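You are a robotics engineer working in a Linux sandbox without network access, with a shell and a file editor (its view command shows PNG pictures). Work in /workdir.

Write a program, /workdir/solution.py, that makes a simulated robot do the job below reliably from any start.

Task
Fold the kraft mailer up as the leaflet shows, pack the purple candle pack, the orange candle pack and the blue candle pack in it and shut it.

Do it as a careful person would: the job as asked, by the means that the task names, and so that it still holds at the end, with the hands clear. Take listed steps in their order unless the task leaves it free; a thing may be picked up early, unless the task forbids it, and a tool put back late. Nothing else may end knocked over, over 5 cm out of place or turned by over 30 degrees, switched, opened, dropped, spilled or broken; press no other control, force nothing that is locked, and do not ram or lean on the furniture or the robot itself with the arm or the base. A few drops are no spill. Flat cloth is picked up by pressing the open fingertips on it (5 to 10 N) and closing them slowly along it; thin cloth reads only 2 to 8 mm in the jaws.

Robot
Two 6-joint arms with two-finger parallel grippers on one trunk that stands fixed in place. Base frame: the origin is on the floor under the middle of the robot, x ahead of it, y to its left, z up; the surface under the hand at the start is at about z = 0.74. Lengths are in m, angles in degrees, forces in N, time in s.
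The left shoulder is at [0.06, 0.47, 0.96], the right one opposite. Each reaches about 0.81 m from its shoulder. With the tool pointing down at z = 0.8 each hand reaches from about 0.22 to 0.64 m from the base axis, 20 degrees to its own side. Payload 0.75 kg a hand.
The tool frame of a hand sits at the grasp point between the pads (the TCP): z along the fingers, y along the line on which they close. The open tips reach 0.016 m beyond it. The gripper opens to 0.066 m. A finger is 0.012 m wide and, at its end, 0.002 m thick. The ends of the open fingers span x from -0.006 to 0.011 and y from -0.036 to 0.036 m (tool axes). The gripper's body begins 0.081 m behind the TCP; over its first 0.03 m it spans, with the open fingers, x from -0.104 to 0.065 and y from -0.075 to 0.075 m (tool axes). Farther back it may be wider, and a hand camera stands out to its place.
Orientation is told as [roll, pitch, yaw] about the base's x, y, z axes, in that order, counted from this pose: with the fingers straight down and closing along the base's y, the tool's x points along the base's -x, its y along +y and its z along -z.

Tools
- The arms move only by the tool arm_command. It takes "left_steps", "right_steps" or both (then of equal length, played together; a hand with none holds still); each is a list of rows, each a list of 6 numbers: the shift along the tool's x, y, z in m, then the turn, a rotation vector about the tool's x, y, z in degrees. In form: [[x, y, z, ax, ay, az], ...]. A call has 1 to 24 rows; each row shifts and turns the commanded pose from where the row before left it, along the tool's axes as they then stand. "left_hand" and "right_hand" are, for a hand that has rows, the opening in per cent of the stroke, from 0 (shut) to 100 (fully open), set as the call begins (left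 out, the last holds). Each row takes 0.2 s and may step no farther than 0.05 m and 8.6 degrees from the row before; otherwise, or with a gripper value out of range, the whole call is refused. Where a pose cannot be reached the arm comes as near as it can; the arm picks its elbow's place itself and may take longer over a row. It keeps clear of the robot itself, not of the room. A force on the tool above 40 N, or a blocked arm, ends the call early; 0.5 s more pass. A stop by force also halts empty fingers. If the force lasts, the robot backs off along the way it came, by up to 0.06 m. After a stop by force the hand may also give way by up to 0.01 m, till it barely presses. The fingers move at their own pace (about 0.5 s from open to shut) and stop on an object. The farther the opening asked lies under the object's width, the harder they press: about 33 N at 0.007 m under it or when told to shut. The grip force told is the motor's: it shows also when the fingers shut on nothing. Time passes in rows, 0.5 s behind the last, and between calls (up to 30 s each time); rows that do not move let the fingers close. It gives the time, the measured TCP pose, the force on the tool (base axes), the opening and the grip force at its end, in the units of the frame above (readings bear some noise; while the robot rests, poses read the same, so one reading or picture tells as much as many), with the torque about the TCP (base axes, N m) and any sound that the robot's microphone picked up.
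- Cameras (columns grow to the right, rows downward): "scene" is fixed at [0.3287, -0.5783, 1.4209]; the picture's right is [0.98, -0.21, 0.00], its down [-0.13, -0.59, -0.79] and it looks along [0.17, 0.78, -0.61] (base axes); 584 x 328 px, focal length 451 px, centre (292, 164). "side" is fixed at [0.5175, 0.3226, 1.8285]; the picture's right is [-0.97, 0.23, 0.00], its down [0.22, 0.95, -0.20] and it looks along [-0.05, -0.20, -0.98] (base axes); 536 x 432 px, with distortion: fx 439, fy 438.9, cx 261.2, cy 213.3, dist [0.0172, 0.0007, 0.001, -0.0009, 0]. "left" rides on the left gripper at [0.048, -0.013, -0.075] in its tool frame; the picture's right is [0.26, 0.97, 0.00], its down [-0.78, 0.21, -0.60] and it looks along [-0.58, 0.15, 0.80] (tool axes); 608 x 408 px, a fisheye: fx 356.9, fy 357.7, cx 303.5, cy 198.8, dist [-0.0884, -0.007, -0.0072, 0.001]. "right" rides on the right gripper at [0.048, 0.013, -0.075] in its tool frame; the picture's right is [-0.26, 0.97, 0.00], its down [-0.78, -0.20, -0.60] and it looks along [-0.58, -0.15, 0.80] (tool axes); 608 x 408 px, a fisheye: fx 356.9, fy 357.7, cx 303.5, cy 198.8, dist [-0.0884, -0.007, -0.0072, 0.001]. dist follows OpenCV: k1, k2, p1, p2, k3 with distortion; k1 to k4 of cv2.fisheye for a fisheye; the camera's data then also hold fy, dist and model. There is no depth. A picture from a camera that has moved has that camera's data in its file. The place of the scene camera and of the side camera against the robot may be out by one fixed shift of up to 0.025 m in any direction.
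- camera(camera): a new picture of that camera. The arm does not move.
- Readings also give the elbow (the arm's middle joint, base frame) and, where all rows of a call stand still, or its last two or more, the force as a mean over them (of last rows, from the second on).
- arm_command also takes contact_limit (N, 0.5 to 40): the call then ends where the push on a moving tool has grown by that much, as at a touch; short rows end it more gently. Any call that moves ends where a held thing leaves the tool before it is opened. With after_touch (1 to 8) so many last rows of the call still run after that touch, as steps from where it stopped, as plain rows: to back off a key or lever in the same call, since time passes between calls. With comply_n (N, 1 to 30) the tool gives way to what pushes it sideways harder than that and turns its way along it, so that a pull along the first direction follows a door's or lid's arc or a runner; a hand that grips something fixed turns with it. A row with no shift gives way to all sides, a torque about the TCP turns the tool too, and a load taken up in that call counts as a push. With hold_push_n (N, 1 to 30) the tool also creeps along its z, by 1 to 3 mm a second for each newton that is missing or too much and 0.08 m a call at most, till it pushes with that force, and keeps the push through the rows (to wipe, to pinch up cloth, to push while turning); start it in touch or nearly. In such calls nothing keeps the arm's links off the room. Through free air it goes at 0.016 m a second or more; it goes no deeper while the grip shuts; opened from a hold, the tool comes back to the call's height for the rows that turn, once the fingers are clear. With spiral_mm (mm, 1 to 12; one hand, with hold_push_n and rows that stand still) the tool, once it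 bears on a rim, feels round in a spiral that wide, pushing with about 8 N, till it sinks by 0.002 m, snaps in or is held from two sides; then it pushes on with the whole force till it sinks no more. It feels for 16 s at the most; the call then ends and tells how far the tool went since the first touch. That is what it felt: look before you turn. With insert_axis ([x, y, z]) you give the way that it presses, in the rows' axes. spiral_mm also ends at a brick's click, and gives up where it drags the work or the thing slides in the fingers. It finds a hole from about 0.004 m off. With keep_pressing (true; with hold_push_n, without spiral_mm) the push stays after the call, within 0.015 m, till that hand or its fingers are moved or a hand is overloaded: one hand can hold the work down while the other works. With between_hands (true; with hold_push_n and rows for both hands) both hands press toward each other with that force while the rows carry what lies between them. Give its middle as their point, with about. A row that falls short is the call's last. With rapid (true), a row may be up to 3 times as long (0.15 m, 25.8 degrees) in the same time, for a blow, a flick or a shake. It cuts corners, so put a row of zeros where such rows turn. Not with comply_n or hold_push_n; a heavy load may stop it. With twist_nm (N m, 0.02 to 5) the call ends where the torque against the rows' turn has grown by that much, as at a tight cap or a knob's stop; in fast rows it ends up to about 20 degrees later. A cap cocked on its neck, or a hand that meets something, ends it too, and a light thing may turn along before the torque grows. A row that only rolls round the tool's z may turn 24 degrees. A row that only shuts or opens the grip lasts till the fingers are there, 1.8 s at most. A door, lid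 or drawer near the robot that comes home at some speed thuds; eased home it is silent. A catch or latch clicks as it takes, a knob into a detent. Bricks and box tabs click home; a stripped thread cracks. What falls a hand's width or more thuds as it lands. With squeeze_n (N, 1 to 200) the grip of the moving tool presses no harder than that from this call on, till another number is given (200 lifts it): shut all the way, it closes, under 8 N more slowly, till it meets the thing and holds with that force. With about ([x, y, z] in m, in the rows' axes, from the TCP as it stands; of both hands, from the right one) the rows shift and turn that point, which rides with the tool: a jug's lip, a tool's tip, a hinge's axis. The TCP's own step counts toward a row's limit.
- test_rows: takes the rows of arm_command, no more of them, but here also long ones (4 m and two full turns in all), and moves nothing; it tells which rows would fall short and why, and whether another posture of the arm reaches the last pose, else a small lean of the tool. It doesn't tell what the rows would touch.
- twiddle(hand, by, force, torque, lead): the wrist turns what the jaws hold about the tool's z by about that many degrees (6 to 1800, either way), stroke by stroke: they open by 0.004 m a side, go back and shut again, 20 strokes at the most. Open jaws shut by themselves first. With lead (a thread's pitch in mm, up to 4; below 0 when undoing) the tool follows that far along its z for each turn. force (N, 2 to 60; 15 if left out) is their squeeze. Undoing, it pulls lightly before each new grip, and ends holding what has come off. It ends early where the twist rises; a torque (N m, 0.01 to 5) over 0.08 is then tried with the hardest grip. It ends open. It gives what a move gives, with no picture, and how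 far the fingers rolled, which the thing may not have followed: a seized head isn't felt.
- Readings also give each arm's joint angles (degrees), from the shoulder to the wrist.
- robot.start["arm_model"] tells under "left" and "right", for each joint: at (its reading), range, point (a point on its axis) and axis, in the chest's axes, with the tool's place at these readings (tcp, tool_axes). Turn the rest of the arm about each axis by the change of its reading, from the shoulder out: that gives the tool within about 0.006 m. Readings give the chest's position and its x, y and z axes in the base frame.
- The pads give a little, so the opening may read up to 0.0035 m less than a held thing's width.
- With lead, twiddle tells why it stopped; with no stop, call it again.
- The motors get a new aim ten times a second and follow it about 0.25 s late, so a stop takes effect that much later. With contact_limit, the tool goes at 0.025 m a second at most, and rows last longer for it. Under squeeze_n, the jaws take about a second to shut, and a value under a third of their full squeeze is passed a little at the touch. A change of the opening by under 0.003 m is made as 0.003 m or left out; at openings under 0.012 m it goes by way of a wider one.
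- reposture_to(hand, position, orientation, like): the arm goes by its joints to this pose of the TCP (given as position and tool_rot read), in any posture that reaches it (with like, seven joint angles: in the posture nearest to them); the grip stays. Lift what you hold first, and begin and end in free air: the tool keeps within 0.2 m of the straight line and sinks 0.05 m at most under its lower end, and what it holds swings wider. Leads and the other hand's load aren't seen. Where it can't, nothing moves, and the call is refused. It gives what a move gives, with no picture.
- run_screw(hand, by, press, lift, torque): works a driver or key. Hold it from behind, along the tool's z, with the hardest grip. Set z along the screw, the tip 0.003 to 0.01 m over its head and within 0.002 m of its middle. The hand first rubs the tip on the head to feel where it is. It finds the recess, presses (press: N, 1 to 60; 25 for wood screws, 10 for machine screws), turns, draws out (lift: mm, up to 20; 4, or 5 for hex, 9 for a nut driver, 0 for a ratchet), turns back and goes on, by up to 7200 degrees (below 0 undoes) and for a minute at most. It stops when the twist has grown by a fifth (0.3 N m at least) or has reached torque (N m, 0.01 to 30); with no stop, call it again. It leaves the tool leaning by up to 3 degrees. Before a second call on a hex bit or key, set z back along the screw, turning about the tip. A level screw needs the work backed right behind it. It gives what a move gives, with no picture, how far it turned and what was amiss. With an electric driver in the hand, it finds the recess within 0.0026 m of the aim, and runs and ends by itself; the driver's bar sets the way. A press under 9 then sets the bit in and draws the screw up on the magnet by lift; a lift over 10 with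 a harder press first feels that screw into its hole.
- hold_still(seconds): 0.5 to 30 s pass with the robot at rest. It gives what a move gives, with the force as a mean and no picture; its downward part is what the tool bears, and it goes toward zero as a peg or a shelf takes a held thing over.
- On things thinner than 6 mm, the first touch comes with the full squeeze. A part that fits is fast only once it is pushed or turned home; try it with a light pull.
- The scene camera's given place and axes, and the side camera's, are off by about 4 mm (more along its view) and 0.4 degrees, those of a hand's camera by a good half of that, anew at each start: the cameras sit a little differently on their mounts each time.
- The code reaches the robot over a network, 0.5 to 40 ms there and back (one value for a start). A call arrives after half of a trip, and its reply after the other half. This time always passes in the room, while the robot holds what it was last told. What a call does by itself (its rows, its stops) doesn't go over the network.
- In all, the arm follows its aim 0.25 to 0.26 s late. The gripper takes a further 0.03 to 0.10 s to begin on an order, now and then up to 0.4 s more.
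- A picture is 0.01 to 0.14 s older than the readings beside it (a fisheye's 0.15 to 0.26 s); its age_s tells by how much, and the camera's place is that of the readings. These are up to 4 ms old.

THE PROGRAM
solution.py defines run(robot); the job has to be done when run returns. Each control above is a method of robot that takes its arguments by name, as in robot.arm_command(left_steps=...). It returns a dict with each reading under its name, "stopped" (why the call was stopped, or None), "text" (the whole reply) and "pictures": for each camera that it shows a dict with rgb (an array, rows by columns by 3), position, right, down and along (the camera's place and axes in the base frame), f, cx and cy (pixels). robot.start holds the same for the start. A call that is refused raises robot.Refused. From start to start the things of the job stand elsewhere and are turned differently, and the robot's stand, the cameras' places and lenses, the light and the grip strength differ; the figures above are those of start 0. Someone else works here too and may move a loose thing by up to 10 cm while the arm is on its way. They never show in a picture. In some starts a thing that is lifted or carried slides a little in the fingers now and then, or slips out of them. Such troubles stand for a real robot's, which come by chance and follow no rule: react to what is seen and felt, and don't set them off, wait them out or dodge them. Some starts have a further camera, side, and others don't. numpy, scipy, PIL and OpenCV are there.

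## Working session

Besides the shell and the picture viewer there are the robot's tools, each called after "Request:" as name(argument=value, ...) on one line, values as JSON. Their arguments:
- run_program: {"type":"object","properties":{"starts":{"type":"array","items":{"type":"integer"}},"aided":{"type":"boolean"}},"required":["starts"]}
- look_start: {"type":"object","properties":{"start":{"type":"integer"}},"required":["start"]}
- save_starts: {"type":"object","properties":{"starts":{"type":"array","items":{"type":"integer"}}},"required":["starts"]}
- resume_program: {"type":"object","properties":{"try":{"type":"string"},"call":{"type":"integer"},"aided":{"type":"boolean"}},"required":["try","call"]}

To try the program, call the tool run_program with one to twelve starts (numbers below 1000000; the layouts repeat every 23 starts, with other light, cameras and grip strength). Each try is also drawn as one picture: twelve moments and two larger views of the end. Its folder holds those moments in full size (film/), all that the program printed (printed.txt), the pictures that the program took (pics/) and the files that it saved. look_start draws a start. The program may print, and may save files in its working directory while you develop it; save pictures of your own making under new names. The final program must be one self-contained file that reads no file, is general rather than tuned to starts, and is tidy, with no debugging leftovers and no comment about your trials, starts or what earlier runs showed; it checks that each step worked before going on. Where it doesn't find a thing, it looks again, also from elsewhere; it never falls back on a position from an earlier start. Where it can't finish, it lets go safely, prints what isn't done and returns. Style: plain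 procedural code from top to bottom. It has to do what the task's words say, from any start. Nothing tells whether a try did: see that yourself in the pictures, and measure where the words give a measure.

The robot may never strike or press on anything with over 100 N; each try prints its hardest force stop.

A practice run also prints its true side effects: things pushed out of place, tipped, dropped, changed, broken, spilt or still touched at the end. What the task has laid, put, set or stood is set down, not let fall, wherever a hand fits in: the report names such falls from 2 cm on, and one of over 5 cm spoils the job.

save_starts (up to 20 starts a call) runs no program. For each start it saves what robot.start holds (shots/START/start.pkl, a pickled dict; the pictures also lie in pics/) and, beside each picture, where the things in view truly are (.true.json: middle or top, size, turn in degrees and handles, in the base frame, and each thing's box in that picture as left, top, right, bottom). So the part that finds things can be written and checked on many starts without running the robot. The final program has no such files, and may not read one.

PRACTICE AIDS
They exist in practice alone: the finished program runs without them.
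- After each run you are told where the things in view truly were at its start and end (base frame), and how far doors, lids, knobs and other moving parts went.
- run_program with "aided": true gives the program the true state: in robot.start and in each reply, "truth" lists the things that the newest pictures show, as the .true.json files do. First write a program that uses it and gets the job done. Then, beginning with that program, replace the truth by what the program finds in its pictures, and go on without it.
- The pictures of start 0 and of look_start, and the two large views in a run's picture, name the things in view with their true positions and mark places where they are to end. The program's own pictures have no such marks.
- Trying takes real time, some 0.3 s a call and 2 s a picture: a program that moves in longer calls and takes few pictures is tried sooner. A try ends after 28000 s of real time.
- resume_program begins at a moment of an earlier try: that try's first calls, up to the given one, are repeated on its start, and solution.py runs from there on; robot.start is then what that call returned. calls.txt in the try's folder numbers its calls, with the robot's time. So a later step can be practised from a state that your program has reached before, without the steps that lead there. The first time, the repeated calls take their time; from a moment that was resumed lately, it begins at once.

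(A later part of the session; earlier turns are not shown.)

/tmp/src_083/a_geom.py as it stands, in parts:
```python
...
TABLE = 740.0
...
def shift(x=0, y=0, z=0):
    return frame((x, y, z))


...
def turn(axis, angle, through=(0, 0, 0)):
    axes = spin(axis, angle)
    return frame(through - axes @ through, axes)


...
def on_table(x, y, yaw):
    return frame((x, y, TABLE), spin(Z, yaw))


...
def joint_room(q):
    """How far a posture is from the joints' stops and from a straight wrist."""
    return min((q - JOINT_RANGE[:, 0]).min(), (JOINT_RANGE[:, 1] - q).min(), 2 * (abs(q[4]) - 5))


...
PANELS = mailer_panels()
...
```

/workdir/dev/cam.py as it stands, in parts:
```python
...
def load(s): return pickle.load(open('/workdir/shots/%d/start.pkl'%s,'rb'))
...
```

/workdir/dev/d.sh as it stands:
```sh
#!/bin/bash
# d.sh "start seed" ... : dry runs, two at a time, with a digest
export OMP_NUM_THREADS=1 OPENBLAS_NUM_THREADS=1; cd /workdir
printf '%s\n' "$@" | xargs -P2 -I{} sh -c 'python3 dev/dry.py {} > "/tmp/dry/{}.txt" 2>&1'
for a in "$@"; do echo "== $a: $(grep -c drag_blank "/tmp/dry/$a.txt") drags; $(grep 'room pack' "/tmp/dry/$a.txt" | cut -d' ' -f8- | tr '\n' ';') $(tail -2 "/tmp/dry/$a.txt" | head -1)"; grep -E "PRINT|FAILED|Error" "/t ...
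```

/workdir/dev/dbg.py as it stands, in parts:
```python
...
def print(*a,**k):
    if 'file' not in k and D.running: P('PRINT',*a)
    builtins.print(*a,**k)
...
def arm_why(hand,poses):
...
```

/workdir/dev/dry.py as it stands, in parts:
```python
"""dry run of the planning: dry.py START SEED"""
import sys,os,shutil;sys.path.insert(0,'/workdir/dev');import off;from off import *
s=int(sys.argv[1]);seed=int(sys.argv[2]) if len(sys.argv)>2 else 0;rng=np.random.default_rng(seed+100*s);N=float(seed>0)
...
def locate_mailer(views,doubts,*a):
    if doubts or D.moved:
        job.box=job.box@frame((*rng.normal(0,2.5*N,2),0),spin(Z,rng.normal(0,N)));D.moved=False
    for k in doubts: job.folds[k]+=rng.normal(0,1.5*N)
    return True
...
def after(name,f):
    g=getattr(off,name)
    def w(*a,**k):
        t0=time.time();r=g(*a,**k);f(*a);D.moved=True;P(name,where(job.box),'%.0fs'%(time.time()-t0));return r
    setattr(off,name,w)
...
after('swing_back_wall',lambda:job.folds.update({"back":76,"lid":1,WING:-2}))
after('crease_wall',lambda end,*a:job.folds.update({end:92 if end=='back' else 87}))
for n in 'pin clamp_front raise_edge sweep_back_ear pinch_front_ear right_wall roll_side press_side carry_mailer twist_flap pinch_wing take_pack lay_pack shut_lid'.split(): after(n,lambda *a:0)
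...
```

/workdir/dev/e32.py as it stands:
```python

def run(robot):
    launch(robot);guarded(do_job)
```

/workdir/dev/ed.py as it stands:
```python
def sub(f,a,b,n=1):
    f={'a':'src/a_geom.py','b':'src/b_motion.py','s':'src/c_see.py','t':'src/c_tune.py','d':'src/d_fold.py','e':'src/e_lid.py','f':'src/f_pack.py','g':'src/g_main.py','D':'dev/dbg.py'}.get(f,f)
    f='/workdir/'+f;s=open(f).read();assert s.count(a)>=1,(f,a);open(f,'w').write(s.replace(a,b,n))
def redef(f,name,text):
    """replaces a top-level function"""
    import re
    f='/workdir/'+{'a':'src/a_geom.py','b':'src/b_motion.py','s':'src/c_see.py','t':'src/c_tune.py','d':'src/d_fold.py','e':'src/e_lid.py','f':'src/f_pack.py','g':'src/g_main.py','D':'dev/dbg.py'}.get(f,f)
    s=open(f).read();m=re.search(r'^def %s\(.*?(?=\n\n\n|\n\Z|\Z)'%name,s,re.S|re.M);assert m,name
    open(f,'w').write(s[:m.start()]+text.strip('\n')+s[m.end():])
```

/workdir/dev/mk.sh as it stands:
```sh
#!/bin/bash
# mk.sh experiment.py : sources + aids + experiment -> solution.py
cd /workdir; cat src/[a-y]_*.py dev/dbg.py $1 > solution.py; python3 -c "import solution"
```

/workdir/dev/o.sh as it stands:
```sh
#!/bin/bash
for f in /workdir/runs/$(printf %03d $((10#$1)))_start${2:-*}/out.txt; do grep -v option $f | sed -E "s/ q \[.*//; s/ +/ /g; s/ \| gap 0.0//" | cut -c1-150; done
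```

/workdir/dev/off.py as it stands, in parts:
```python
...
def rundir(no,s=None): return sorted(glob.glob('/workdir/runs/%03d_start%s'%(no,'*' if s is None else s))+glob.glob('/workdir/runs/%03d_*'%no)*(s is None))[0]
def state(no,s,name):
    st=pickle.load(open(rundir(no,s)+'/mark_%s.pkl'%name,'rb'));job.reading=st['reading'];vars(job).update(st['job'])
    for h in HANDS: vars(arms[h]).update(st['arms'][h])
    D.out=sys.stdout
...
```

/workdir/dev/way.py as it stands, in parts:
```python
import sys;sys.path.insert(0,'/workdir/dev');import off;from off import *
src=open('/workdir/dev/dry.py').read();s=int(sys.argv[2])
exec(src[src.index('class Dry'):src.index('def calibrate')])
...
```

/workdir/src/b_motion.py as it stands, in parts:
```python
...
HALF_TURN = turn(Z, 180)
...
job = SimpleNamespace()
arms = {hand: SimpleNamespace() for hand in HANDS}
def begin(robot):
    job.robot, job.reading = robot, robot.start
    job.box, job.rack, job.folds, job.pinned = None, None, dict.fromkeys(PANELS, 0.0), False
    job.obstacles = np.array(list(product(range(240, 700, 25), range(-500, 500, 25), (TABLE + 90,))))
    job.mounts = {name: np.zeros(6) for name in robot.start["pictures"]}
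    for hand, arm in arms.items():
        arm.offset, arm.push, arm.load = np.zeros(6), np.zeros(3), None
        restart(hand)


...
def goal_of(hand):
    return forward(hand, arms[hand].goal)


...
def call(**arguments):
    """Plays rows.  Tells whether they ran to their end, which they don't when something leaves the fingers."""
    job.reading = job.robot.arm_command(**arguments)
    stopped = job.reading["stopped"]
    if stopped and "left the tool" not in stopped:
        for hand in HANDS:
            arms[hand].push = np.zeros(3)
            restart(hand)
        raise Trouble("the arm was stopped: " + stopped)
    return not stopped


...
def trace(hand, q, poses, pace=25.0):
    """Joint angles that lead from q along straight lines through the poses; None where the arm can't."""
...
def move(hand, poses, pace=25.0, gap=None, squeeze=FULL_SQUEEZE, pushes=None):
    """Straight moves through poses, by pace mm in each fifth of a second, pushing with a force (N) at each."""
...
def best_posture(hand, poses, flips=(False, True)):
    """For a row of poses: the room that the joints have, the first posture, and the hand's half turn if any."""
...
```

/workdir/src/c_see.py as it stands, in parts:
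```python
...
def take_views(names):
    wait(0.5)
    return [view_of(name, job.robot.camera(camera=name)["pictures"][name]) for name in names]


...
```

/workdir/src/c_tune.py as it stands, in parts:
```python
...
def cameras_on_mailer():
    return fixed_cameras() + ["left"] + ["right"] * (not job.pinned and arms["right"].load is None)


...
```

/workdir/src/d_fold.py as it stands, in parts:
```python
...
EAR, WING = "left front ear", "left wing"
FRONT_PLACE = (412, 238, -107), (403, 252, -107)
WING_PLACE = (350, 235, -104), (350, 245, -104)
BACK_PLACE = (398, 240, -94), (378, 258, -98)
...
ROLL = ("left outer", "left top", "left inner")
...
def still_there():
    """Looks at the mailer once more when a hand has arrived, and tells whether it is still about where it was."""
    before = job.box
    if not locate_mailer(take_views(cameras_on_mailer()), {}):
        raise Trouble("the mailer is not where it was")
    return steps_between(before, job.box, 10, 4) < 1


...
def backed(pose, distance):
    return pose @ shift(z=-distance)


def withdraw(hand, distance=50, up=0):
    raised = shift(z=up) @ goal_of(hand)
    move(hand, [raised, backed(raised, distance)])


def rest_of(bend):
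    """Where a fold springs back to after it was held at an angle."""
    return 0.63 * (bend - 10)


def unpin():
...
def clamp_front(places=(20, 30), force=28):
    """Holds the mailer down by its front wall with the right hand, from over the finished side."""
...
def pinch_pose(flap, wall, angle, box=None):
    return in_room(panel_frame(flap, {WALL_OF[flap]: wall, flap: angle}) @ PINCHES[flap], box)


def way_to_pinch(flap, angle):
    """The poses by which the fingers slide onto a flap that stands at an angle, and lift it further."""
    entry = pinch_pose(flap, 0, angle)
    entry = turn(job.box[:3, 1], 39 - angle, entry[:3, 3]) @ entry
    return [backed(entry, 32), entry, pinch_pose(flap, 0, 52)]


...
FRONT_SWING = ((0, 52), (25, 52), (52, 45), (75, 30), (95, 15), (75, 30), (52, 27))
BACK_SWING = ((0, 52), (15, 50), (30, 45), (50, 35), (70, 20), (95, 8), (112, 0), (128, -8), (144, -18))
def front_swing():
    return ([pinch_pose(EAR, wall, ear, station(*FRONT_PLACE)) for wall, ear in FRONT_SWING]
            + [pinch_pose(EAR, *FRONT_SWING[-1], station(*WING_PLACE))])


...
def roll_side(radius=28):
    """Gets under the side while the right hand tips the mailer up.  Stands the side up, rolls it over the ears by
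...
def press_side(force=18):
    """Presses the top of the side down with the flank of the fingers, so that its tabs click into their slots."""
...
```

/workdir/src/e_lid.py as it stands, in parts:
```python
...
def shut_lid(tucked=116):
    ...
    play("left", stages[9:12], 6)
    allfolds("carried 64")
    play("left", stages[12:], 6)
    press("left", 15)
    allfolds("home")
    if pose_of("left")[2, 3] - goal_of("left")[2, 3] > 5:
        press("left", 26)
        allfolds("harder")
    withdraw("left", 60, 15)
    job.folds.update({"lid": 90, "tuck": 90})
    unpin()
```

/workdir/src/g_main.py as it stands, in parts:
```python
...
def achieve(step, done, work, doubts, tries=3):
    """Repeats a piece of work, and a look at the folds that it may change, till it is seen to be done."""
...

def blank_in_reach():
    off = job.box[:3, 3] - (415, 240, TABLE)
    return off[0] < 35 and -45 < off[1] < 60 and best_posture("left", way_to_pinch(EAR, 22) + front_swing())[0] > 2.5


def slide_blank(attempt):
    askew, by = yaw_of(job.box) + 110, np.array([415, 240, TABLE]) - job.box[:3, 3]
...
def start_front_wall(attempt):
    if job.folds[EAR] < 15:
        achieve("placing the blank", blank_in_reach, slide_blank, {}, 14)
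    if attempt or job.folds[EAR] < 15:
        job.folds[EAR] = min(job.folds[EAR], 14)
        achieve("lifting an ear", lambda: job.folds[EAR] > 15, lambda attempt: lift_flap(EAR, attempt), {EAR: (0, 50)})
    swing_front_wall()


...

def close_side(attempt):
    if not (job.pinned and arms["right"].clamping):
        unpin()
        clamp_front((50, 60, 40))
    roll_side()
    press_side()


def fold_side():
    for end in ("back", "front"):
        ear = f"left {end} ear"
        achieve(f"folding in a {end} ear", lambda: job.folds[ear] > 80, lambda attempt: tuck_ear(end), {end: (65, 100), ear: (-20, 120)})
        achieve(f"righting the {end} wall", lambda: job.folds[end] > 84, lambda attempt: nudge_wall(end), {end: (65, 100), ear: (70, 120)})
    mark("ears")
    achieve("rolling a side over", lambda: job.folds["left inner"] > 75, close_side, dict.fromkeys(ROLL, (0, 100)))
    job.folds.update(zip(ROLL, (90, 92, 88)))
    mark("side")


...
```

```bash
cd /workdir && for s in 0 2 5 9 14 18; do echo "== $s"; dev/o.sh 86 $s | grep -E "heard|~shut|~dragged|pressed|Lin=|MARK side|home l" | grep -v "Lin=92$" | sed 's/!! arm_command None//' | cut -c1-110; done
```

```text
== 0
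#656 t884 [60] ~over (391 212 -86) Lou=91 Lto=90 Lin=14
#664 t899 [61] ~shut (390 212 -86) Lfrea=90 Lbaea=90 Lou=90 Lto=68 Lin=112
#667 t901  ['heard: click, click']
#668 t904 [62] ~dragged (389 213 -85) Lfrea=90 Lbaea=90 Lou=90 Lto=80 Lin=100
#682 t923 pressed l -75 -0 63 | err -0 0 -1 | F 2 1 18
#689 t931 [64] LOOK (385 214 -84) d(1 -1 0) E(-0 -1 1) 450 0.89 Lou=88 Lto=89/91 Lin=91 Rwi*=0/-6 3s
#689 t931 MARK side
#786 t1080 [75] ~over (383 161 85) Lwi=-6 Lou=90 Lto=94 Lin=10
#794 t1094 [76] ~shut (382 161 85) ba=89 Lfrea=90 Lbaea=90 Lwi=-6 Lou=90 Lto=69 Lin=111
#797 t1097  ['heard: click, click']
#798 t1100 [77] ~dragged (382 161 86) Lfrea=90 Lbaea=90 Lwi=-6 Lou=90 Lto=81 Lin=99
#812 t1116 pressed l -74 1 63 | err 1 1 -2 | F 0 2 18
#819 t1125 [79] LOOK (379 163 86) d(2 0 0) E(1 -2 -1) 362 0.88 Lwi*=0/-6 Lou=89 Lto=85 Lin=81 4s
#819 t1125 MARK side2
#1183 t1666 home l -32 -23 91 | err -2 15 15 | F -1 2 14 | gap 66.1
#1219 t1715 home l -33 -33 79 | err -3 5 2 | F 1 8 15 | gap 65.8
#1250 t1752 home l -33 -34 80 | err -3 5 3 | F 1 5 12 | gap 66.0
== 2
#492 t693 [40] ~over (391 223 -95) ba=86 Lou=91 Lto=96 Lin=13
#500 t707 [41] ~shut (391 223 -95) Lfrea=90 Lbaea=90 Lou=90 Lto=69 Lin=111
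#503 t709  ['heard: click, click']
#504 t712 [42] ~dragged (390 223 -94) Lfrea=90 Lbaea=90 Lou=90 Lto=81 Lin=99
#519 t730 pressed l -74 -8 63 | err 0 0 -1 | F 2 -0 16
#526 t736 [44] LOOK (392 230 -94) d(-0 -0 0) E(-2 2 -0) 732 0.94 Lou=89 Lto=91 Lin=88 3s
#526 t736 MARK side
#621 t883 [55] ~over (384 162 84) fr=89 Lou=90 Lto=96 Lin=10
#629 t895 [56] ~shut (384 163 85) fr=89 Lfrea=90 Lbaea=90 Lou=90 Lto=67 Lin=113
#632 t897  ['heard: click, click']
#633 t900 [57] ~dragged (383 163 85) Lfrea=90 Lbaea=90 Lou=90 Lto=81 Lin=100
#646 t916 pressed l -74 -8 62 | err 1 0 0 | F 0 -5 18
#653 t923 [59] LOOK (388 168 86) d(2 -1 0) E(2 0 -1) 412 0.93 Lou=89 Lto=86 Lin=93 3s
#653 t923 MARK side2
#1013 t1405 home l -31 -18 103 | err -1 21 27 | F -0 11 22 | gap 66.1
#1049 t1448 home l -31 -24 91 | err -1 14 15 | F -1 4 15 | gap 66.1
#1080 t1483 home l -31 -30 84 | err -1 8 8 | F -0 4 16 | gap 65.4
== 5
#650 t907 [57] ~over (392 228 -95) Lou=91 Lto=98 Lin=12
#658 t921 [58] ~shut (391 228 -95) Lfrea=90 Lbaea=90 Lou=90 Lto=71 Lin=109
#661 t923  ['heard: click, click']
#662 t925 [59] ~dragged (390 229 -94) Lfrea=90 Lbaea=90 Lou=90 Lto=80 Lin=100
#677 t944 pressed l -74 -9 63 | err 1 -1 -1 | F 0 -4 17
#684 t952 [61] LOOK (396 226 -94) d(1 -0 -0) E(-1 0 -0) 387 0.94 Lou=88 Lto=84 Lin=95 Rwi*=0/-11 3s
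#684 t952 MARK side
#801 t1125 [75] ~over (384 168 85) Lwi=-8 Lou=89 Lto=94 Lin=10
#809 t1138 [76] ~shut (383 167 86) Lfrea=90 Lbaea=90 Lwi=-8 Lou=90 Lto=67 Lin=113
#812 t1140  ['heard: click, click']
#813 t1142 [77] ~dragged (382 167 86) Lfrea=90 Lbaea=90 Lwi=-8 Lou=90 Lto=81 Lin=99
#828 t1159 pressed l -74 -8 63 | err 1 0 -1 | F 2 -3 17
#835 t1167 [79] LOOK (389 165 87) d(-0 -0 -0) E(-0 1 -1) 208 0.87 Lwi*=0/-8 Lou=88 Lto=90 Lin=86 3s
#835 t1167 MARK side2
#1201 t1686 home l -32 -41 76 | err -2 -2 -1 | F 2 0 13 | gap 65.7
== 9
#519 t794 [49] ~over (394 235 -95) Lbaea=100 Lou=91 Lto=92 Lin=14
#527 t809 [50] ~shut (392 235 -94) Lfrea=90 Lbaea=90 Lou=90 Lto=70 Lin=110
#530 t811  ['heard: click, click']
#531 t813 [51] ~dragged (391 236 -94) Lfrea=90 Lbaea=90 Lou=90 Lto=81 Lin=100
#545 t832 pressed l -73 -9 63 | err 1 -1 -1 | F 3 1 18
#551 t840 [53] LOOK (395 237 -93) d(1 1 -0) E(2 0 1) 269 0.94 Lwi*=-5/1 Lou=88 Lto=84/94 Lin=100 Rwi*=0/-6 2s
#551 t840 MARK side
#639 t985 [64] ~over (386 164 84) Lwi=-6 Lou=89 Lto=96 Lin=10
#647 t998 [65] ~shut (385 163 85) Lfrea=90 Lbaea=90 Lwi=-6 Lou=90 Lto=69 Lin=111
#650 t1000  ['heard: click, click']
#651 t1002 [66] ~dragged (384 163 85) Lfrea=90 Lbaea=90 Lou=90 Lto=80 Lin=100
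#673 t1032 [68] LOOK FAILED (391 165 85) d(0 0 -0) E(2 -0 0) 276 0.59 Lwi*=0/-6 Lou=90/90 Lto=90/80 Lin=90/99 
#681 t1042 [69] LOOK (390 165 85) d(0 1 0) E(1 -0 0) 679 0.69 Lwi*=0/-6 Lou=90/90 Lto=88/80 Lin=92/99 Rwi*=-5/
#681 t1042 MARK side2
#1051 t1616 home l -33 -40 75 | err -3 0 1 | F 1 3 14 | gap 66.0
== 14
#495 t755 [46] ~over (373 239 -98) Lfrea=101 Lbaea=96 Lou=91 Lto=94 Lin=12
#503 t770 [47] ~shut (371 241 -97) Lfrea=90 Lou=90 Lto=69 Lin=111
#506 t772  ['heard: click, click']
#507 t775 [48] ~dragged (370 241 -97) Lfrea=90 Lou=90 Lto=81 Lin=100
#521 t793 pressed l -74 -10 63 | err 1 -1 -1 | F 2 -0 17
#527 t800 [50] LOOK (371 245 -96) d(1 1 -0) E(1 -1 1) 209 0.82 Lwi*=10/-0 Lou=88 Lto=84 Lin=90 2s
#527 t800 MARK side
#618 t944 [61] ~over (385 160 86) ba=89 Lbaea=102 Lou=88 Lto=95 Lin=10
#626 t958 [62] ~shut (384 160 87) ba=91 Lfrea=90 Lbaea=90 Lou=90 Lto=68 Lin=112
#629 t960  ['heard: click, click']
#630 t963 [63] ~dragged (384 160 87) ba=91 Lfrea=90 Lbaea=90 Lou=90 Lto=81 Lin=100
#643 t980 pressed l -76 1 62 | err -1 1 -0 | F -0 -0 18
#649 t988 [65] LOOK (385 163 87) d(0 -1 -0) E(2 -2 0) 175 0.94 Lou=89 Lto=85 Lin=90/86 2s
#649 t988 MARK side2
#1006 t1492 home l -34 -39 75 | err -4 -1 -1 | F 0 4 15 | gap 66.0
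== 18
#495 t725 [43] ~over (414 225 -100) ba=85 Lou=91 Lto=94 Lin=19
#505 t740 [44] ~shut (414 227 -100) Lfrea=90 Lbaea=90 Lou=90 Lto=70 Lin=110
#508 t742  ['heard: click, click']
#509 t745 [45] ~dragged (413 226 -99) Lfrea=90 Lbaea=90 Lou=90 Lto=80 Lin=100
#523 t762 pressed l -73 -10 64 | err 1 -1 -1 | F 0 -2 18
#530 t769 [47] LOOK (406 236 -99) d(-1 -0 0) E(-1 4 1) 681 0.88 Lou=89 Lto=91 Lin=89/86 3s
#530 t769 MARK side
#650 t939 [60] ~over (397 156 85) Lbaea=100 Lou=91 Lto=99 Lin=11
#658 t952 [61] ~shut (396 156 86) Lfrea=90 Lbaea=90 Lou=90 Lto=69 Lin=111
#661 t954  ['heard: click, click']
#662 t957 [62] ~dragged (395 156 86) Lfrea=90 Lbaea=90 Lou=90 Lto=81 Lin=99
#675 t972 pressed l -74 -7 62 | err 1 1 0 | F 1 -0 17
#682 t980 [64] LOOK (391 164 87) d(0 -2 -0) E(3 1 -1) 351 0.93 Lou=89 Lto=86 Lin=81/86 4s
#682 t980 MARK side2
#1055 t1499 home l -33 -35 78 | err -3 3 1 | F 0 3 15 | gap 66.0
```

```bash
cd /workdir && cat > /tmp/p3.py <<'E'
import sys;sys.path.insert(0,'/workdir/dev')
from ed import *
redef('d','withdraw','''def withdraw(hand, distance=50, up=0):
    """Draws the hand back along the fingers, or more upward where the arm can't follow."""
    for share in (1, 0.7, 0.4, 0):
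        raised = shift(z=up) @ goal_of(hand)
        poses = [raised, shift(z=0.6 * distance * (1 - share)) @ backed(raised, share * distance)]
        path = trace(hand, arms[hand].goal, poses)
        if path and min(joint_room(q) for q in path) > -3:
            break
    move(hand, poses)
''')
sub('d','''    if not locate_mailer(take_views(cameras_on_mailer()), {}):
''','''    if not locate_mailer(take_views(cameras_on_mailer()), {}) and not job.pinned:
''')
sub('b','''    stopped = job.reading["stopped"]
''','''    job.clicks += job.reading["text"].count("click")
    stopped = job.reading["stopped"]
''')
sub('b','''job.box, job.rack, job.folds, job.pinned = None, None, dict.fromkeys(PANELS, 0.0), False''','''job.box, job.rack, job.folds, job.pinned, job.clicks = None, None, dict.fromkeys(PANELS, 0.0), False, 0''')
redef('g','close_side','''def side_rolled():
    return job.clicks >= 2 or job.folds["left inner"] > 75


def close_side(attempt):
    if not (job.pinned and arms["right"].clamping):
        unpin()
        clamp_front((50, 60, 40))
    if not side_rolled():
        roll_side()
    press_side(18 + 2 * attempt)
    job.pressed = True
''')
sub('g','''    achieve("rolling a side over", lambda: job.folds["left inner"] > 75, close_side, dict.fromkeys(ROLL, (0, 100)))
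''','''    job.clicks, job.pressed = 0, False
    achieve("rolling a side over", lambda: side_rolled() and job.pressed, close_side, dict.fromkeys(ROLL, (0, 100)))
''')
sub('dev/dry.py',"after('crease_wall'","after('stop_front',lambda:0)\nafter('crease_wall'")
E
python3 /tmp/p3.py; cat src/c_tune.py | sed -n '1,131p;205,237p'
```

```text
# ---------------------------------------------------------------- calibrating
# The flat blank is the pattern by which the joints' offsets and the cameras' true places are found.

FINGER_CORNERS = np.array([[6.3, 34.1, 0], [6.3, -34.1, 0]])
FLAT = dict.fromkeys(PANELS, 0.0)


def fixed_cameras():
    return [name for name in job.mounts if name not in HANDS]


def looking(eye, target, roll):
    """The hand's pose that has its camera at eye, and the target in the clear part of the picture."""
    return aim(eye, np.subtract(target, eye), Y) @ turn(Z, roll) @ turn(Y, 24) @ shift(-46, 0, 93)


def view_postures(hand, eyes, target, rolls=range(0, 360, 45)):
    """The postures in which the hand sees a target from one of some places."""
    points = surroundings()
    return [q for eye, roll in product(eyes, rolls) for q in postures(hand, looking(eye, target, roll))
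            if joint_room(q) > 12 and room_around(hand, q, OPEN, points) > 25]


def match_blank(view, pose, span):
    """Finds the blank in one picture, whose camera may be far from where it is thought to be.  Returns its pose, or None."""
    blank = SimpleNamespace(model=MAILER, pose=pose, folds=FLAT)
    search(blank, [view], span, range(0, 360, 6) if span > 100 else range(-12, 13, 3), 14, pose[:3, 3] + 5000 * Z)
    fit(blank, [view], {"pose": (15, 15, 5)}, (16, 10, 6, 4, 3), np.repeat([10, 3 if view.name in HANDS else 0.4], 3))
    count, share = agreement(blank, [view])
    view.slip[:] = 0
    return blank.pose if count > 90 and share > 0.7 else None


def find_blank():
    """Looks for the blank with every camera, and from other places if none sees it."""
    for eye in (None, (330, 330, 1080), (330, 60, 1080), (480, 200, 1080)):
        if eye is not None:
            for q in view_postures("left", [eye], (430, 180, TABLE))[:1]:
                travel("left", q, OPEN)
        for name in ("left", *fixed_cameras()):
            pose = match_blank(take_views([name])[0], on_table(400, 90, 0), 250)
            if pose is not None:
                return pose
    raise Trouble("the blank is not to be seen")


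def seat_camera(views):
    """Shifts a hand's camera on its mount till the open fingertips are where its pictures show them."""
    view = views[0]
    light = cv2.resize(np.exp(np.percentile([each.light for each in views], 75, axis=0)), None, fx=3, fy=3)
    found = []
    for corner in FINGER_CORNERS:
        pixel, beyond = project(view.picture, apply(invert(view.given), [corner, corner + (1, -0.009 * corner[1], 0.3)]))
        origin = (3 * pixel).astype(int) - 75
        patch = light[origin[1]:origin[1] + 150, origin[0]:origin[0] + 150]
        dark = np.argwhere(patch < np.percentile(patch, (3, 70)).mean())[:, ::-1]
        found.append((origin + dark[np.argmax(dark @ (beyond - pixel))] - 1) / 3)

    def misses(motion):
        return np.r_[(project(view.picture, apply(invert(view.given), FINGER_CORNERS) - motion) - found).ravel(), motion / 4]

    job.mounts[view.name][:3] = least_squares(misses, np.zeros(3)).x


def tour(hand, count):
    """Pictures of the blank from postures that differ as much as can be."""
    side = 1 if hand == "left" else -1
    middle = apply(job.box, (0, 50, 0))
    eyes = [(x, middle[1] + side * y, z) for x, y, z in product((290, 400, 510), (-70, 70, 200), (980, 1050))]
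    choices = np.array(view_postures(hand, eyes, middle))
    novelty, views = 1000 - np.abs(choices - arms[hand].goal).max(1), []
    for stop in range(2 * count):
        q = choices[novelty.argmax()]
        novelty = np.minimum(novelty, np.linalg.norm((choices - q) * (4, 3, 3, 0.6, 1, 0.4), axis=1))
        try:
            travel(hand, q, OPEN)
        except Trouble:
            continue
        cameras = [hand] + fixed_cameras() * (stop % 4 == 0)
        views += [view for view in take_views(cameras) if match_blank(view, job.box, 56) is not None]
        if sum(view.name == hand for view in views) == count:
            break
    park(hand)
    return views


def solve_calibration(views):
    """Finds the joints' offsets, the cameras' places and the blank's pose that agree with all the pictures."""
    blank = SimpleNamespace(model=MAILER, pose=job.box, folds=FLAT)
    spread = {"pose": np.array([30, 30, 8.0]), **{("mount", name): np.repeat([15, 0.5], 3) for name in fixed_cameras()}}
    for hand in HANDS:
        seat_camera([view for view in views if view.name == hand])
        spread["arm", hand], spread["mount", hand] = np.array([1.5, 1, 1, 3, 2.5, 2.5]), np.array([0.6, 0.6, 1, 0.25, 0.25, 0.25])
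    spread.update({("slip", index): STEADY for index in range(len(views))})
    moved = {}
    for tolerance in (40, 15, 5, 2, 1, 1):
        improve(blank, views, spread, moved, tolerance)
    job.box = blank.pose
    return max(np.abs(view.slip / STEADY).max() for view in views)


def calibrate():
    """Calibrates from a tour of each hand, and starts again if the blank was moved meanwhile."""
    for hand in HANDS:
        reposture(hand, arms[hand].goal)
    for _ in range(3):
        job.box = find_blank()
        park("right")
        views = tour("left", 8) + tour("right", 8)
        views += [view for view in take_views(fixed_cameras()) if match_blank(view, job.box, 56) is not None]
        if min(sum(view.name == hand for view in views) for hand in HANDS) >= 5 and solve_calibration(views) < 3:
            job.mounts = {name: mount for name, mount in job.mounts.items() if any(view.name == name for view in views)}
            for hand in HANDS:
                restart(hand)
                reposture(hand, arms[hand].goal)
            return
        for values in (*job.mounts.values(), *(arm.offset for arm in arms.values())):
            values[:] = 0
    raise Trouble("the arms and cameras cannot be calibrated")


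# ---------------------------------------------------------------- keeping track of things

# places for the cameras of hands that only watch, from the middle of the mailer
VANTAGES = {"left": ((-20, 200, 290), (-70, 90, 320), (50, 130, 320)), "right": ((-40, -270, 280), (-70, -200, 320), (30, -330, 260))}
RACK_POINTS = np.array([(x, y, 9.5) for x, y in product(range(-60, 61, 10), range(-100, 101, 10))]
                       + list(product(range(-44, 45, 11), range(-72, 73, 16), (35, 60, 87))))
SLOTS = (-64, 0, 64)



def find_rack():
    """Looks for the rack from afar, and then from straight above, where no pack hides its edges."""
    for x, y in ((380, -190), (330, -330), (470, -80)):
        watch("right", [(x - 40, y - 30, 1080), (x - 70, y - 60, 1050)], (x, y, TABLE))
        rack = locate_rack(take_views(fixed_cameras() + ["right"]), on_table(x, y, 0), 230)
        middle = rack.pose[:3, 3]
        watch("right", [middle + (0, 0, 300), middle + (-25, -25, 290), middle + (-60, -60, 290)], middle)
        views = take_views(["right"])
        rack = locate_rack(views, rack.pose, 110)
        count, share = agreement(rack, views)
        if count > 70 and share > 0.8:
            job.rack, job.obstacles = rack.pose, apply(rack.pose, RACK_POINTS)
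            return views[0]
    raise Trouble("the rack is not to be seen")


def rack_still_there():
    """Looks at the rack once more when the right hand has arrived over it."""
    views = take_views(fixed_cameras() + ["right"])
    rack = SimpleNamespace(model=RACK, pose=job.rack, folds={})
    for view in views:
        blot_mailer(view)
    fit(rack, views, {"pose": (5, 5, 2)}, (6, 4, 3))
    return agreement(rack, views)[1] > 0.6 and steps_between(rack.pose, job.rack, 6, 4) < 1


def station(usual, clear):
    """The place at which to work: the usual one (x, y, yaw), or one toward the other if the rack is in the way."""
    rack, points = cKDTree(job.obstacles[:, :2]), mailer_points(job.folds)
    places = [on_table(*place) for place in np.linspace(usual, clear, 4)]
    return max(places, key=lambda place: min(12, rack.query(apply(place, points[points[:, 2] < 90])[:, :2])[0].min()))
```

```bash
cd /workdir && time dev/d.sh "1 1" "3 2" "7 1" "13 2"
```

```text
== 1 1: 5 drags;  #175 t383 real 29
#127 t278 PRINT Trouble with raising the back wall: the left arm cannot reach.
#175 t383 FAILED Trouble('raising the back wall did not work') achieve:1874 < fold_walls:1932 < do_job:2044 < guarded:2168
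== 3 2: 5 drags;  #175 t380 real 31
#127 t276 PRINT Trouble with raising the back wall: the left arm cannot reach.
#175 t380 FAILED Trouble('raising the back wall did not work') achieve:1874 < fold_walls:1932 < do_job:2044 < guarded:2168
== 7 1: 1 drags; 179 47;50 34;31 25; #503 t1214 real 84
== 13 2: 4 drags; 106 37;106 42;100 35; #539 t1316 real 91
real	2m3.306s
user	3m40.438s
sys	0m9.238s
```

```bash
cd /workdir && tail -14 "/tmp/dry/1 1.txt"; tail -12 "/tmp/dry/3 2.txt" | head -9
```

```text
#108 t235 pin (350 235 -105) 1s
#122 t265 raise_edge (353 230 -105) 1s
#127 t278 PRINT Trouble with raising the back wall: the left arm cannot reach.
#129 t284    room ((125, 184), 44, -113):8/9
#133 t292 pin (354 236 -106) 1s
#145 t314 raise_edge (361 238 -104) 1s
#150 t327 PRINT Trouble with raising the back wall: the left arm cannot reach.
#152 t333    room ((125, 184), 44, -126):8/9
#156 t342 pin (361 237 -105) 1s
#168 t364 raise_edge (360 236 -105) 1s
#173 t377 PRINT Trouble with raising the back wall: the left arm cannot reach.
#175 t383 FAILED Trouble('raising the back wall did not work') achieve:1874 < fold_walls:1932 < do_job:2044 < guarded:2168
#175 t383 real 29

#127 t276 PRINT Trouble with raising the back wall: the left arm cannot reach.
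#129 t282    room ((125, 184), 44, -113):8/11
#133 t291 pin (353 227 -106) 1s
#145 t313 raise_edge (352 228 -105) 1s
#150 t325 PRINT Trouble with raising the back wall: the left arm cannot reach.
#152 t331    room ((125, 184), 44, -113):8/10
#156 t340 pin (351 238 -106) 1s
#168 t362 raise_edge (349 243 -108) 1s
#173 t374 PRINT Trouble with raising the back wall: the left arm cannot reach.
```

```bash
cd /workdir && OMP_NUM_THREADS=1 python3 dev/dry.py 3 2 '
_reach=reach
def reach(hand,poses,gap,flips=(False,True)):
    if best_posture(hand,poses,flips)[1] is None:
        P(where(job.box),where(station(*BACK_PLACE)),job.folds[WING],arm_why(hand,poses),"||",arm_why(hand,[p@HALF_TURN for p in poses]));raise Exception("x")
    return _reach(hand,poses,gap,flips)
' | tail -8
```

```text
#104 t224 MARK front
#104 t224    room ((125, 184), 44, -113):8/10
#108 t233 pin (351 231 -105) 1s
#122 t264 raise_edge (350 228 -106) 1s
#127 t276 (352 228 -106) (398 240 -94) 22.719908890255677 -3 q2=73@0 / -37 q6=212@11 || -38 q6=213@11 / -5 q2=75@0
#127 t276 FAILED Exception('x') reach:5 < take_flap:1356 < swing_back_wall:1403 < w:36 < start_back_wall:1914 < achieve:1868 < fold_walls:1932 < do_job:2044 < guarded:2168
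#127 t276 real 25
```

```bash
cd /workdir && for r in 83 84 85 86; do for f in runs/0${r}_start*/out.txt; do grep -v option $f | sed -n '/MARK front/,/MARK back/p' | grep -E "LOOK.*Lwi=" | head -1 | cut -c1-130; done; done; cat > /tmp/t2.py <<'E'
import sys;sys.path.insert(0,'/workdir/dev');import off;from off import *
state(86,2,'front');job.folds[WING]=23
import itertools
arms['right'].goal=pickle.load(open(rundir(86,2)+'/mark_calibrated.pkl','rb'))['arms']['right']['goal']
later=[pinch_pose(WING, wall, wing, on_table(*BACK_PLACE[0])) for wall, wing in BACK_SWING]
for yaw in (-98,-104,-110):
  for x in (330,340,350,360):
    row=[]
    for y in (215,225,235,245,255,265):
        job.box=on_table(x,y,yaw);r=best_posture('left',way_to_pinch(WING,23)+later)[0]
        job.folds[EAR]=27;r2=best_posture('left',[pinch_pose(EAR, wall, ear, on_table(*FRONT_PLACE[0])) for wall, ear in FRONT_SWING]+[pinch_pose(EAR, *FRONT_SWING[-1], job.box)])[0]
        row.append('%4.0f/%-4.0f'%(r,r2))
    print(yaw,x,*row)
E
OMP_NUM_THREADS=1 python3 /tmp/t2.py
```

```text
#301 t426 [21] LOOK  (353 235 -104) d(-1 -0 0) E(0 -0 0) 570 0.95 Lwi=0 1s
#288 t394 [16] LOOK  (349 233 -103) d(1 -1 0) E(-0 1 1) 994 0.99 Lwi=26 2s
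#305 t404 [16] LOOK  (352 236 -103) d(2 2 0) E(-0 1 0) 976 0.99 Lwi=32 1s
#324 t424 [22] LOOK  (349 233 -104) d(3 1 -0) E(1 -1 1) 670 1.00 Lwi=30 1s
#390 t496 [26] LOOK  (348 241 -103) d(3 -1 -0) E(1 1 -0) 794 0.97 Lwi=34 1s
#416 t508 [28] LOOK  (352 232 -104) d(3 2 -0) E(-0 -0 1) 987 0.99 Lwi=31 1s
#326 t464 [22] LOOK  (349 232 -103) d(3 1 1) E(0 0 0) 548 0.91 Lwi=31 1s
#292 t388 [16] LOOK  (348 234 -104) d(3 -1 1) E(-1 0 0) 966 0.99 Lwi=27 1s
#319 t409 [16] LOOK  (352 237 -104) d(2 2 -1) E(-1 0 0) 969 0.99 Lwi=29 2s
#326 t456 [22] LOOK  (349 230 -103) d(3 2 -0) E(-2 2 0) 586 0.98 Lwi=31 1s
#377 t498 [24] LOOK  (348 233 -104) d(-0 1 -1) E(2 2 0) 888 0.96 Lwi=30 2s
#381 t475 [24] LOOK  (350 240 -103) d(4 1 -0) E(-0 0 -0) 823 0.98 Lwi=32 2s
#329 t444 [22] LOOK  (349 234 -103) d(3 1 0) E(0 1 -0) 579 0.98 Lwi=30 1s
#438 t526 [30] LOOK  (349 233 -103) d(3 -0 1) E(0 0 -0) 987 0.99 Lwi=31 1s
#331 t463 [22] LOOK  (350 233 -103) d(2 1 1) E(0 0 0) 554 0.92 Lwi=39 1s
#293 t398 [16] LOOK  (351 229 -104) d(3 -0 -0) E(-0 0 1) 963 0.99 Lwi=26 2s
#316 t404 [16] LOOK  (348 231 -104) d(3 1 -0) E(0 1 0) 965 0.98 Lwi=30 1s
#420 t519 [28] LOOK  (351 237 -104) d(2 2 -0) E(1 1 -0) 816 0.97 Lwi=31 1s
#330 t446 [22] LOOK  (350 234 -104) d(1 2 -0) E(0 0 0) 574 0.98 Lwi=30 1s
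-98 330    9/3       9/3       9/3       9/3       9/3       9/3   
-98 340    9/3       9/3       9/3       9/3       9/3       9/3   
-98 350    9/3       9/3       9/3       9/3       8/3       8/3   
-98 360    7/3       7/3       6/3       6/3       6/3       5/3   
-104 330    7/3       7/3       7/3       7/3       7/3       7/3   
-104 340    5/3       5/3       5/3       4/3       4/3       4/3   
-104 350    1/3       1/3       1/3       1/3       1/3       1/3   
-104 360 -inf/3    -inf/3    -inf/3    -inf/3    -inf/3    -inf/3   
-110 330 -inf/3    -inf/3    -inf/3    -inf/3    -inf/3    -inf/3   
-110 340 -inf/3    -inf/3    -inf/3    -inf/3    -inf/3    -inf/3   
-110 350 -inf/3    -inf/3    -inf/3    -inf/3    -inf/3    -inf/3   
-110 360 -inf/3    -inf/3    -inf/3    -inf/3    -inf/3    -inf/3   
```

```bash
cd /workdir && cat > /tmp/p4.py <<'E'
import sys;sys.path.insert(0,'/workdir/dev')
from ed import *
sub('d','WING_PLACE = (350, 235, -104), (350, 245, -104)','WING_PLACE = (346, 235, -102), (346, 245, -102)')
E
python3 /tmp/p4.py; time dev/d.sh "1 1" "3 2" "14 1" "22 2"; grep -h "125, 184" /tmp/dry/{"1 1","3 2","14 1","22 2"}.txt
```

```text
== 1 1: 5 drags; 104 44;162 45;229 42; #537 t1269 real 90
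== 3 2: 5 drags; 209 47;268 51;336 54; #541 t1278 real 91
== 14 1: 5 drags; 102 37;49 25;10 3; #544 t1300 real 95
== 22 2: 4 drags; 163 47;159 47;155 40; #605 t1414 real 100
#71 t148 PRINT Trouble with raising the front wall: the left arm cannot reach.
#104 t226    room ((125, 184), 44, -113):8/9
#104 t224    room ((125, 184), 44, -113):8/9
#140 t305    room ((125, 184), 44, -126):8/9
real	3m12.689s
user	5m50.277s
sys	0m18.318s
```

```bash
cd /workdir && grep -B9 -A12 PRINT "/tmp/dry/22 2.txt"; sed -i 's/^D.moved=False$/D.moved=False/' dev/dry.py; dev/mk.sh dev/e32.py
```

```text
#0 t0 cameras ['scene', 'right', 'left']
#8 t19 MARK calibrated
#16 t36 drag_blank (395 105 -67) 1s
#26 t55 drag_blank (406 202 -79) 1s
#36 t74 drag_blank (414 286 -90) 1s
#46 t94 drag_blank (414 235 -100) 1s
#50 t103    room ((125, -78), 44, -100):8/17
#54 t113 pin (414 234 -100) 1s
#66 t135 raise_edge (410 233 -101) 1s
#71 t148 PRINT Trouble with raising the front wall: the left arm cannot reach.
#73 t154    room ((125, -78), 44, -100):8/15
#77 t163 pin (400 238 -99) 1s
#89 t186 raise_edge (404 241 -99) 1s
#94 t199 PRINT Trouble with raising the front wall: the left arm cannot reach.
#96 t205    room ((125, -78), 44, -100):8/17
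#100 t213 pin (409 247 -98) 1s
#112 t236 raise_edge (406 247 -100) 1s
#124 t267    room ((140, 0), 44, -100):8/16
#128 t275 pin (412 238 -107) 1s
#136 t295 swing_front_wall (346 235 -102) 2s
#140 t305 MARK front
#140 t305    room ((125, 184), 44, -126):8/9
#144 t314 pin (344 238 -102) 1s
#158 t344 raise_edge (344 236 -101) 1s
#168 t370    room ((168, 0), 44, -100):8/19
#172 t379 pin (398 240 -94) 1s
```

```bash
cd /workdir && cat > /tmp/t2.py <<'E'
import sys;sys.path.insert(0,'/workdir/dev');import off;from off import *
state(86,2,'calibrated')
for ang in (22,30):
 for yaw in (-96,-99,-102,-105,-110,-115):
  row=[]
  for x in (380,395,410,425,440):
    for y in (215,245):
        job.box=on_table(x,y,yaw);r=best_posture('left',way_to_pinch(EAR,ang)+front_swing())[0]
        row.append('%4.1f'%r)
  print(ang,yaw,*row)
job.box=on_table(410,233,-101);p=way_to_pinch(EAR,24)+front_swing();print(arm_why('left',p),arm_why('left',[x@HALF_TURN for x in p]))
E
OMP_NUM_THREADS=1 python3 /tmp/t2.py; for r in 85 86; do for f in runs/0${r}_start*/out.txt; do grep -v option $f | sed -n '/MARK calibrated/,/MARK front/p' | grep -E "LOOK.*Lfrea=" | head -1 | cut -c1-130; done; done
```

```text
22 -96 -inf -inf -inf -inf -inf -inf -inf -inf  7.6  7.6
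22 -99 -inf -inf -inf -inf -inf -inf  7.6  7.6  7.6  2.7
22 -102 -inf -inf -inf -inf  7.6  2.7  2.7  2.7  2.7  2.7
22 -105 -inf -inf  2.7  2.7  2.7  2.7  2.7  2.7  2.7  2.7
22 -110  2.7  2.7  2.7  2.7  2.7  2.7  2.7  2.7  7.6  2.7
22 -115  7.6  2.7  2.7  7.6  2.7  2.7  7.6  7.6  7.6  7.6
30 -96 -inf -inf -inf -inf -inf -inf -inf -inf  7.6  7.6
30 -99 -inf -inf -inf -inf -inf -inf  7.6  7.6  7.6  2.7
30 -102 -inf -inf -inf -inf  7.6  2.7  2.7  2.7  2.7  2.7
30 -105 -inf -inf  2.7  2.7  2.7  2.7  2.7  2.7  2.7  2.7
30 -110  2.7  2.7  2.7  2.7  2.7  2.7  2.7  2.7  7.6  2.7
30 -115  7.6  2.7  2.7  2.7  7.6  7.6  7.6  7.6  7.6  7.6
-38 q6=-213@7 / 2 table@1 -32 table@7 / -38 q6=-213@7
#332 t387 [21] LOOK  (423 228 -109) d(3 -3 1) E(1 1 0) 933 0.99 Lfrea=32/33 1s
#250 t352 [15] LOOK  (418 268 -102) d(3 -1 1) E(-0 0 -0) 568 0.98 Lfrea=30/32 1s
#211 t278 [9] LOOK  (418 276 -98) d(2 -1 0) E(-0 1 0) 1001 0.99 Lfrea=32/32 1s
#239 t302 [9] LOOK  (410 227 -109) d(2 0 0) E(-1 1 0) 978 0.99 Lfrea=30/31 1s
#252 t349 [15] LOOK  (416 264 -101) d(5 -1 1) E(-3 2 1) 613 0.99 Lfrea=35/32 1s
#296 t391 [17] LOOK  (421 230 -109) d(2 -1 1) E(2 1 -0) 903 0.99 Lfrea=33/31 1s
#302 t366 [17] LOOK  (418 218 -99) d(4 -2 1) E(-0 1 -0) 792 0.99 Lfrea=30/32 1s
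#250 t325 [15] LOOK  (422 264 -102) d(3 -1 1) E(1 2 -0) 572 0.99 Lfrea=31/31 1s
#355 t406 [23] LOOK  (420 234 -108) d(5 -4 1) E(1 1 0) 926 0.99 Lfrea=32/32 1s
#256 t352 [15] LOOK  (418 276 -101) d(1 -3 2) E(1 -0 0) 566 0.98 Lfrea=30/31 1s
#212 t288 [9] LOOK  (423 260 -99) d(3 -2 1) E(1 2 1) 984 0.98 Lfrea=30/30 1s
#236 t298 [9] LOOK  (412 235 -110) d(1 0 0) E(-1 2 -0) 972 0.99 Lfrea=30/31 1s
#336 t397 [21] LOOK  (421 217 -112) d(3 -2 1) E(0 2 0) 853 1.00 Lfrea=31/32 1s
#252 t328 [15] LOOK  (420 265 -101) d(5 -2 1) E(0 2 -0) 560 0.99 Lfrea=31/32 1s
```

```bash
cd /workdir && cat > /tmp/p5.py <<'E'
import sys;sys.path.insert(0,'/workdir/dev')
from ed import *
redef('g','blank_in_reach','''def blank_in_reach():
    """Whether the left hand can take the blank by its ear, even if it slips a little while the ear is lifted."""
    off, slip = job.box[:3, 3] - (415, 240, TABLE), turn(Z, 2.5 * (job.folds[EAR] < 15), job.box[:3, 3])
    way = [slip @ pose for pose in way_to_pinch(EAR, 22)]
    return off[0] < 35 and -45 < off[1] < 60 and best_posture("left", way + front_swing())[0] > 2.5
''')
sub('g','''    if job.folds[EAR] < 15:
        achieve("placing the blank", blank_in_reach, slide_blank, {}, 14)
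''','''    achieve("placing the blank", blank_in_reach, slide_blank, {}, 14)
''')
E
python3 /tmp/p5.py; dev/d.sh "22 2" "16 1"; dev/mk.sh dev/e32.py
```

```text
== 22 2: 5 drags; 163 47;160 47;168 40; #565 t1332 real 98
== 16 1: 3 drags; 142 47;135 44;129 37; #519 t1228 real 87
```

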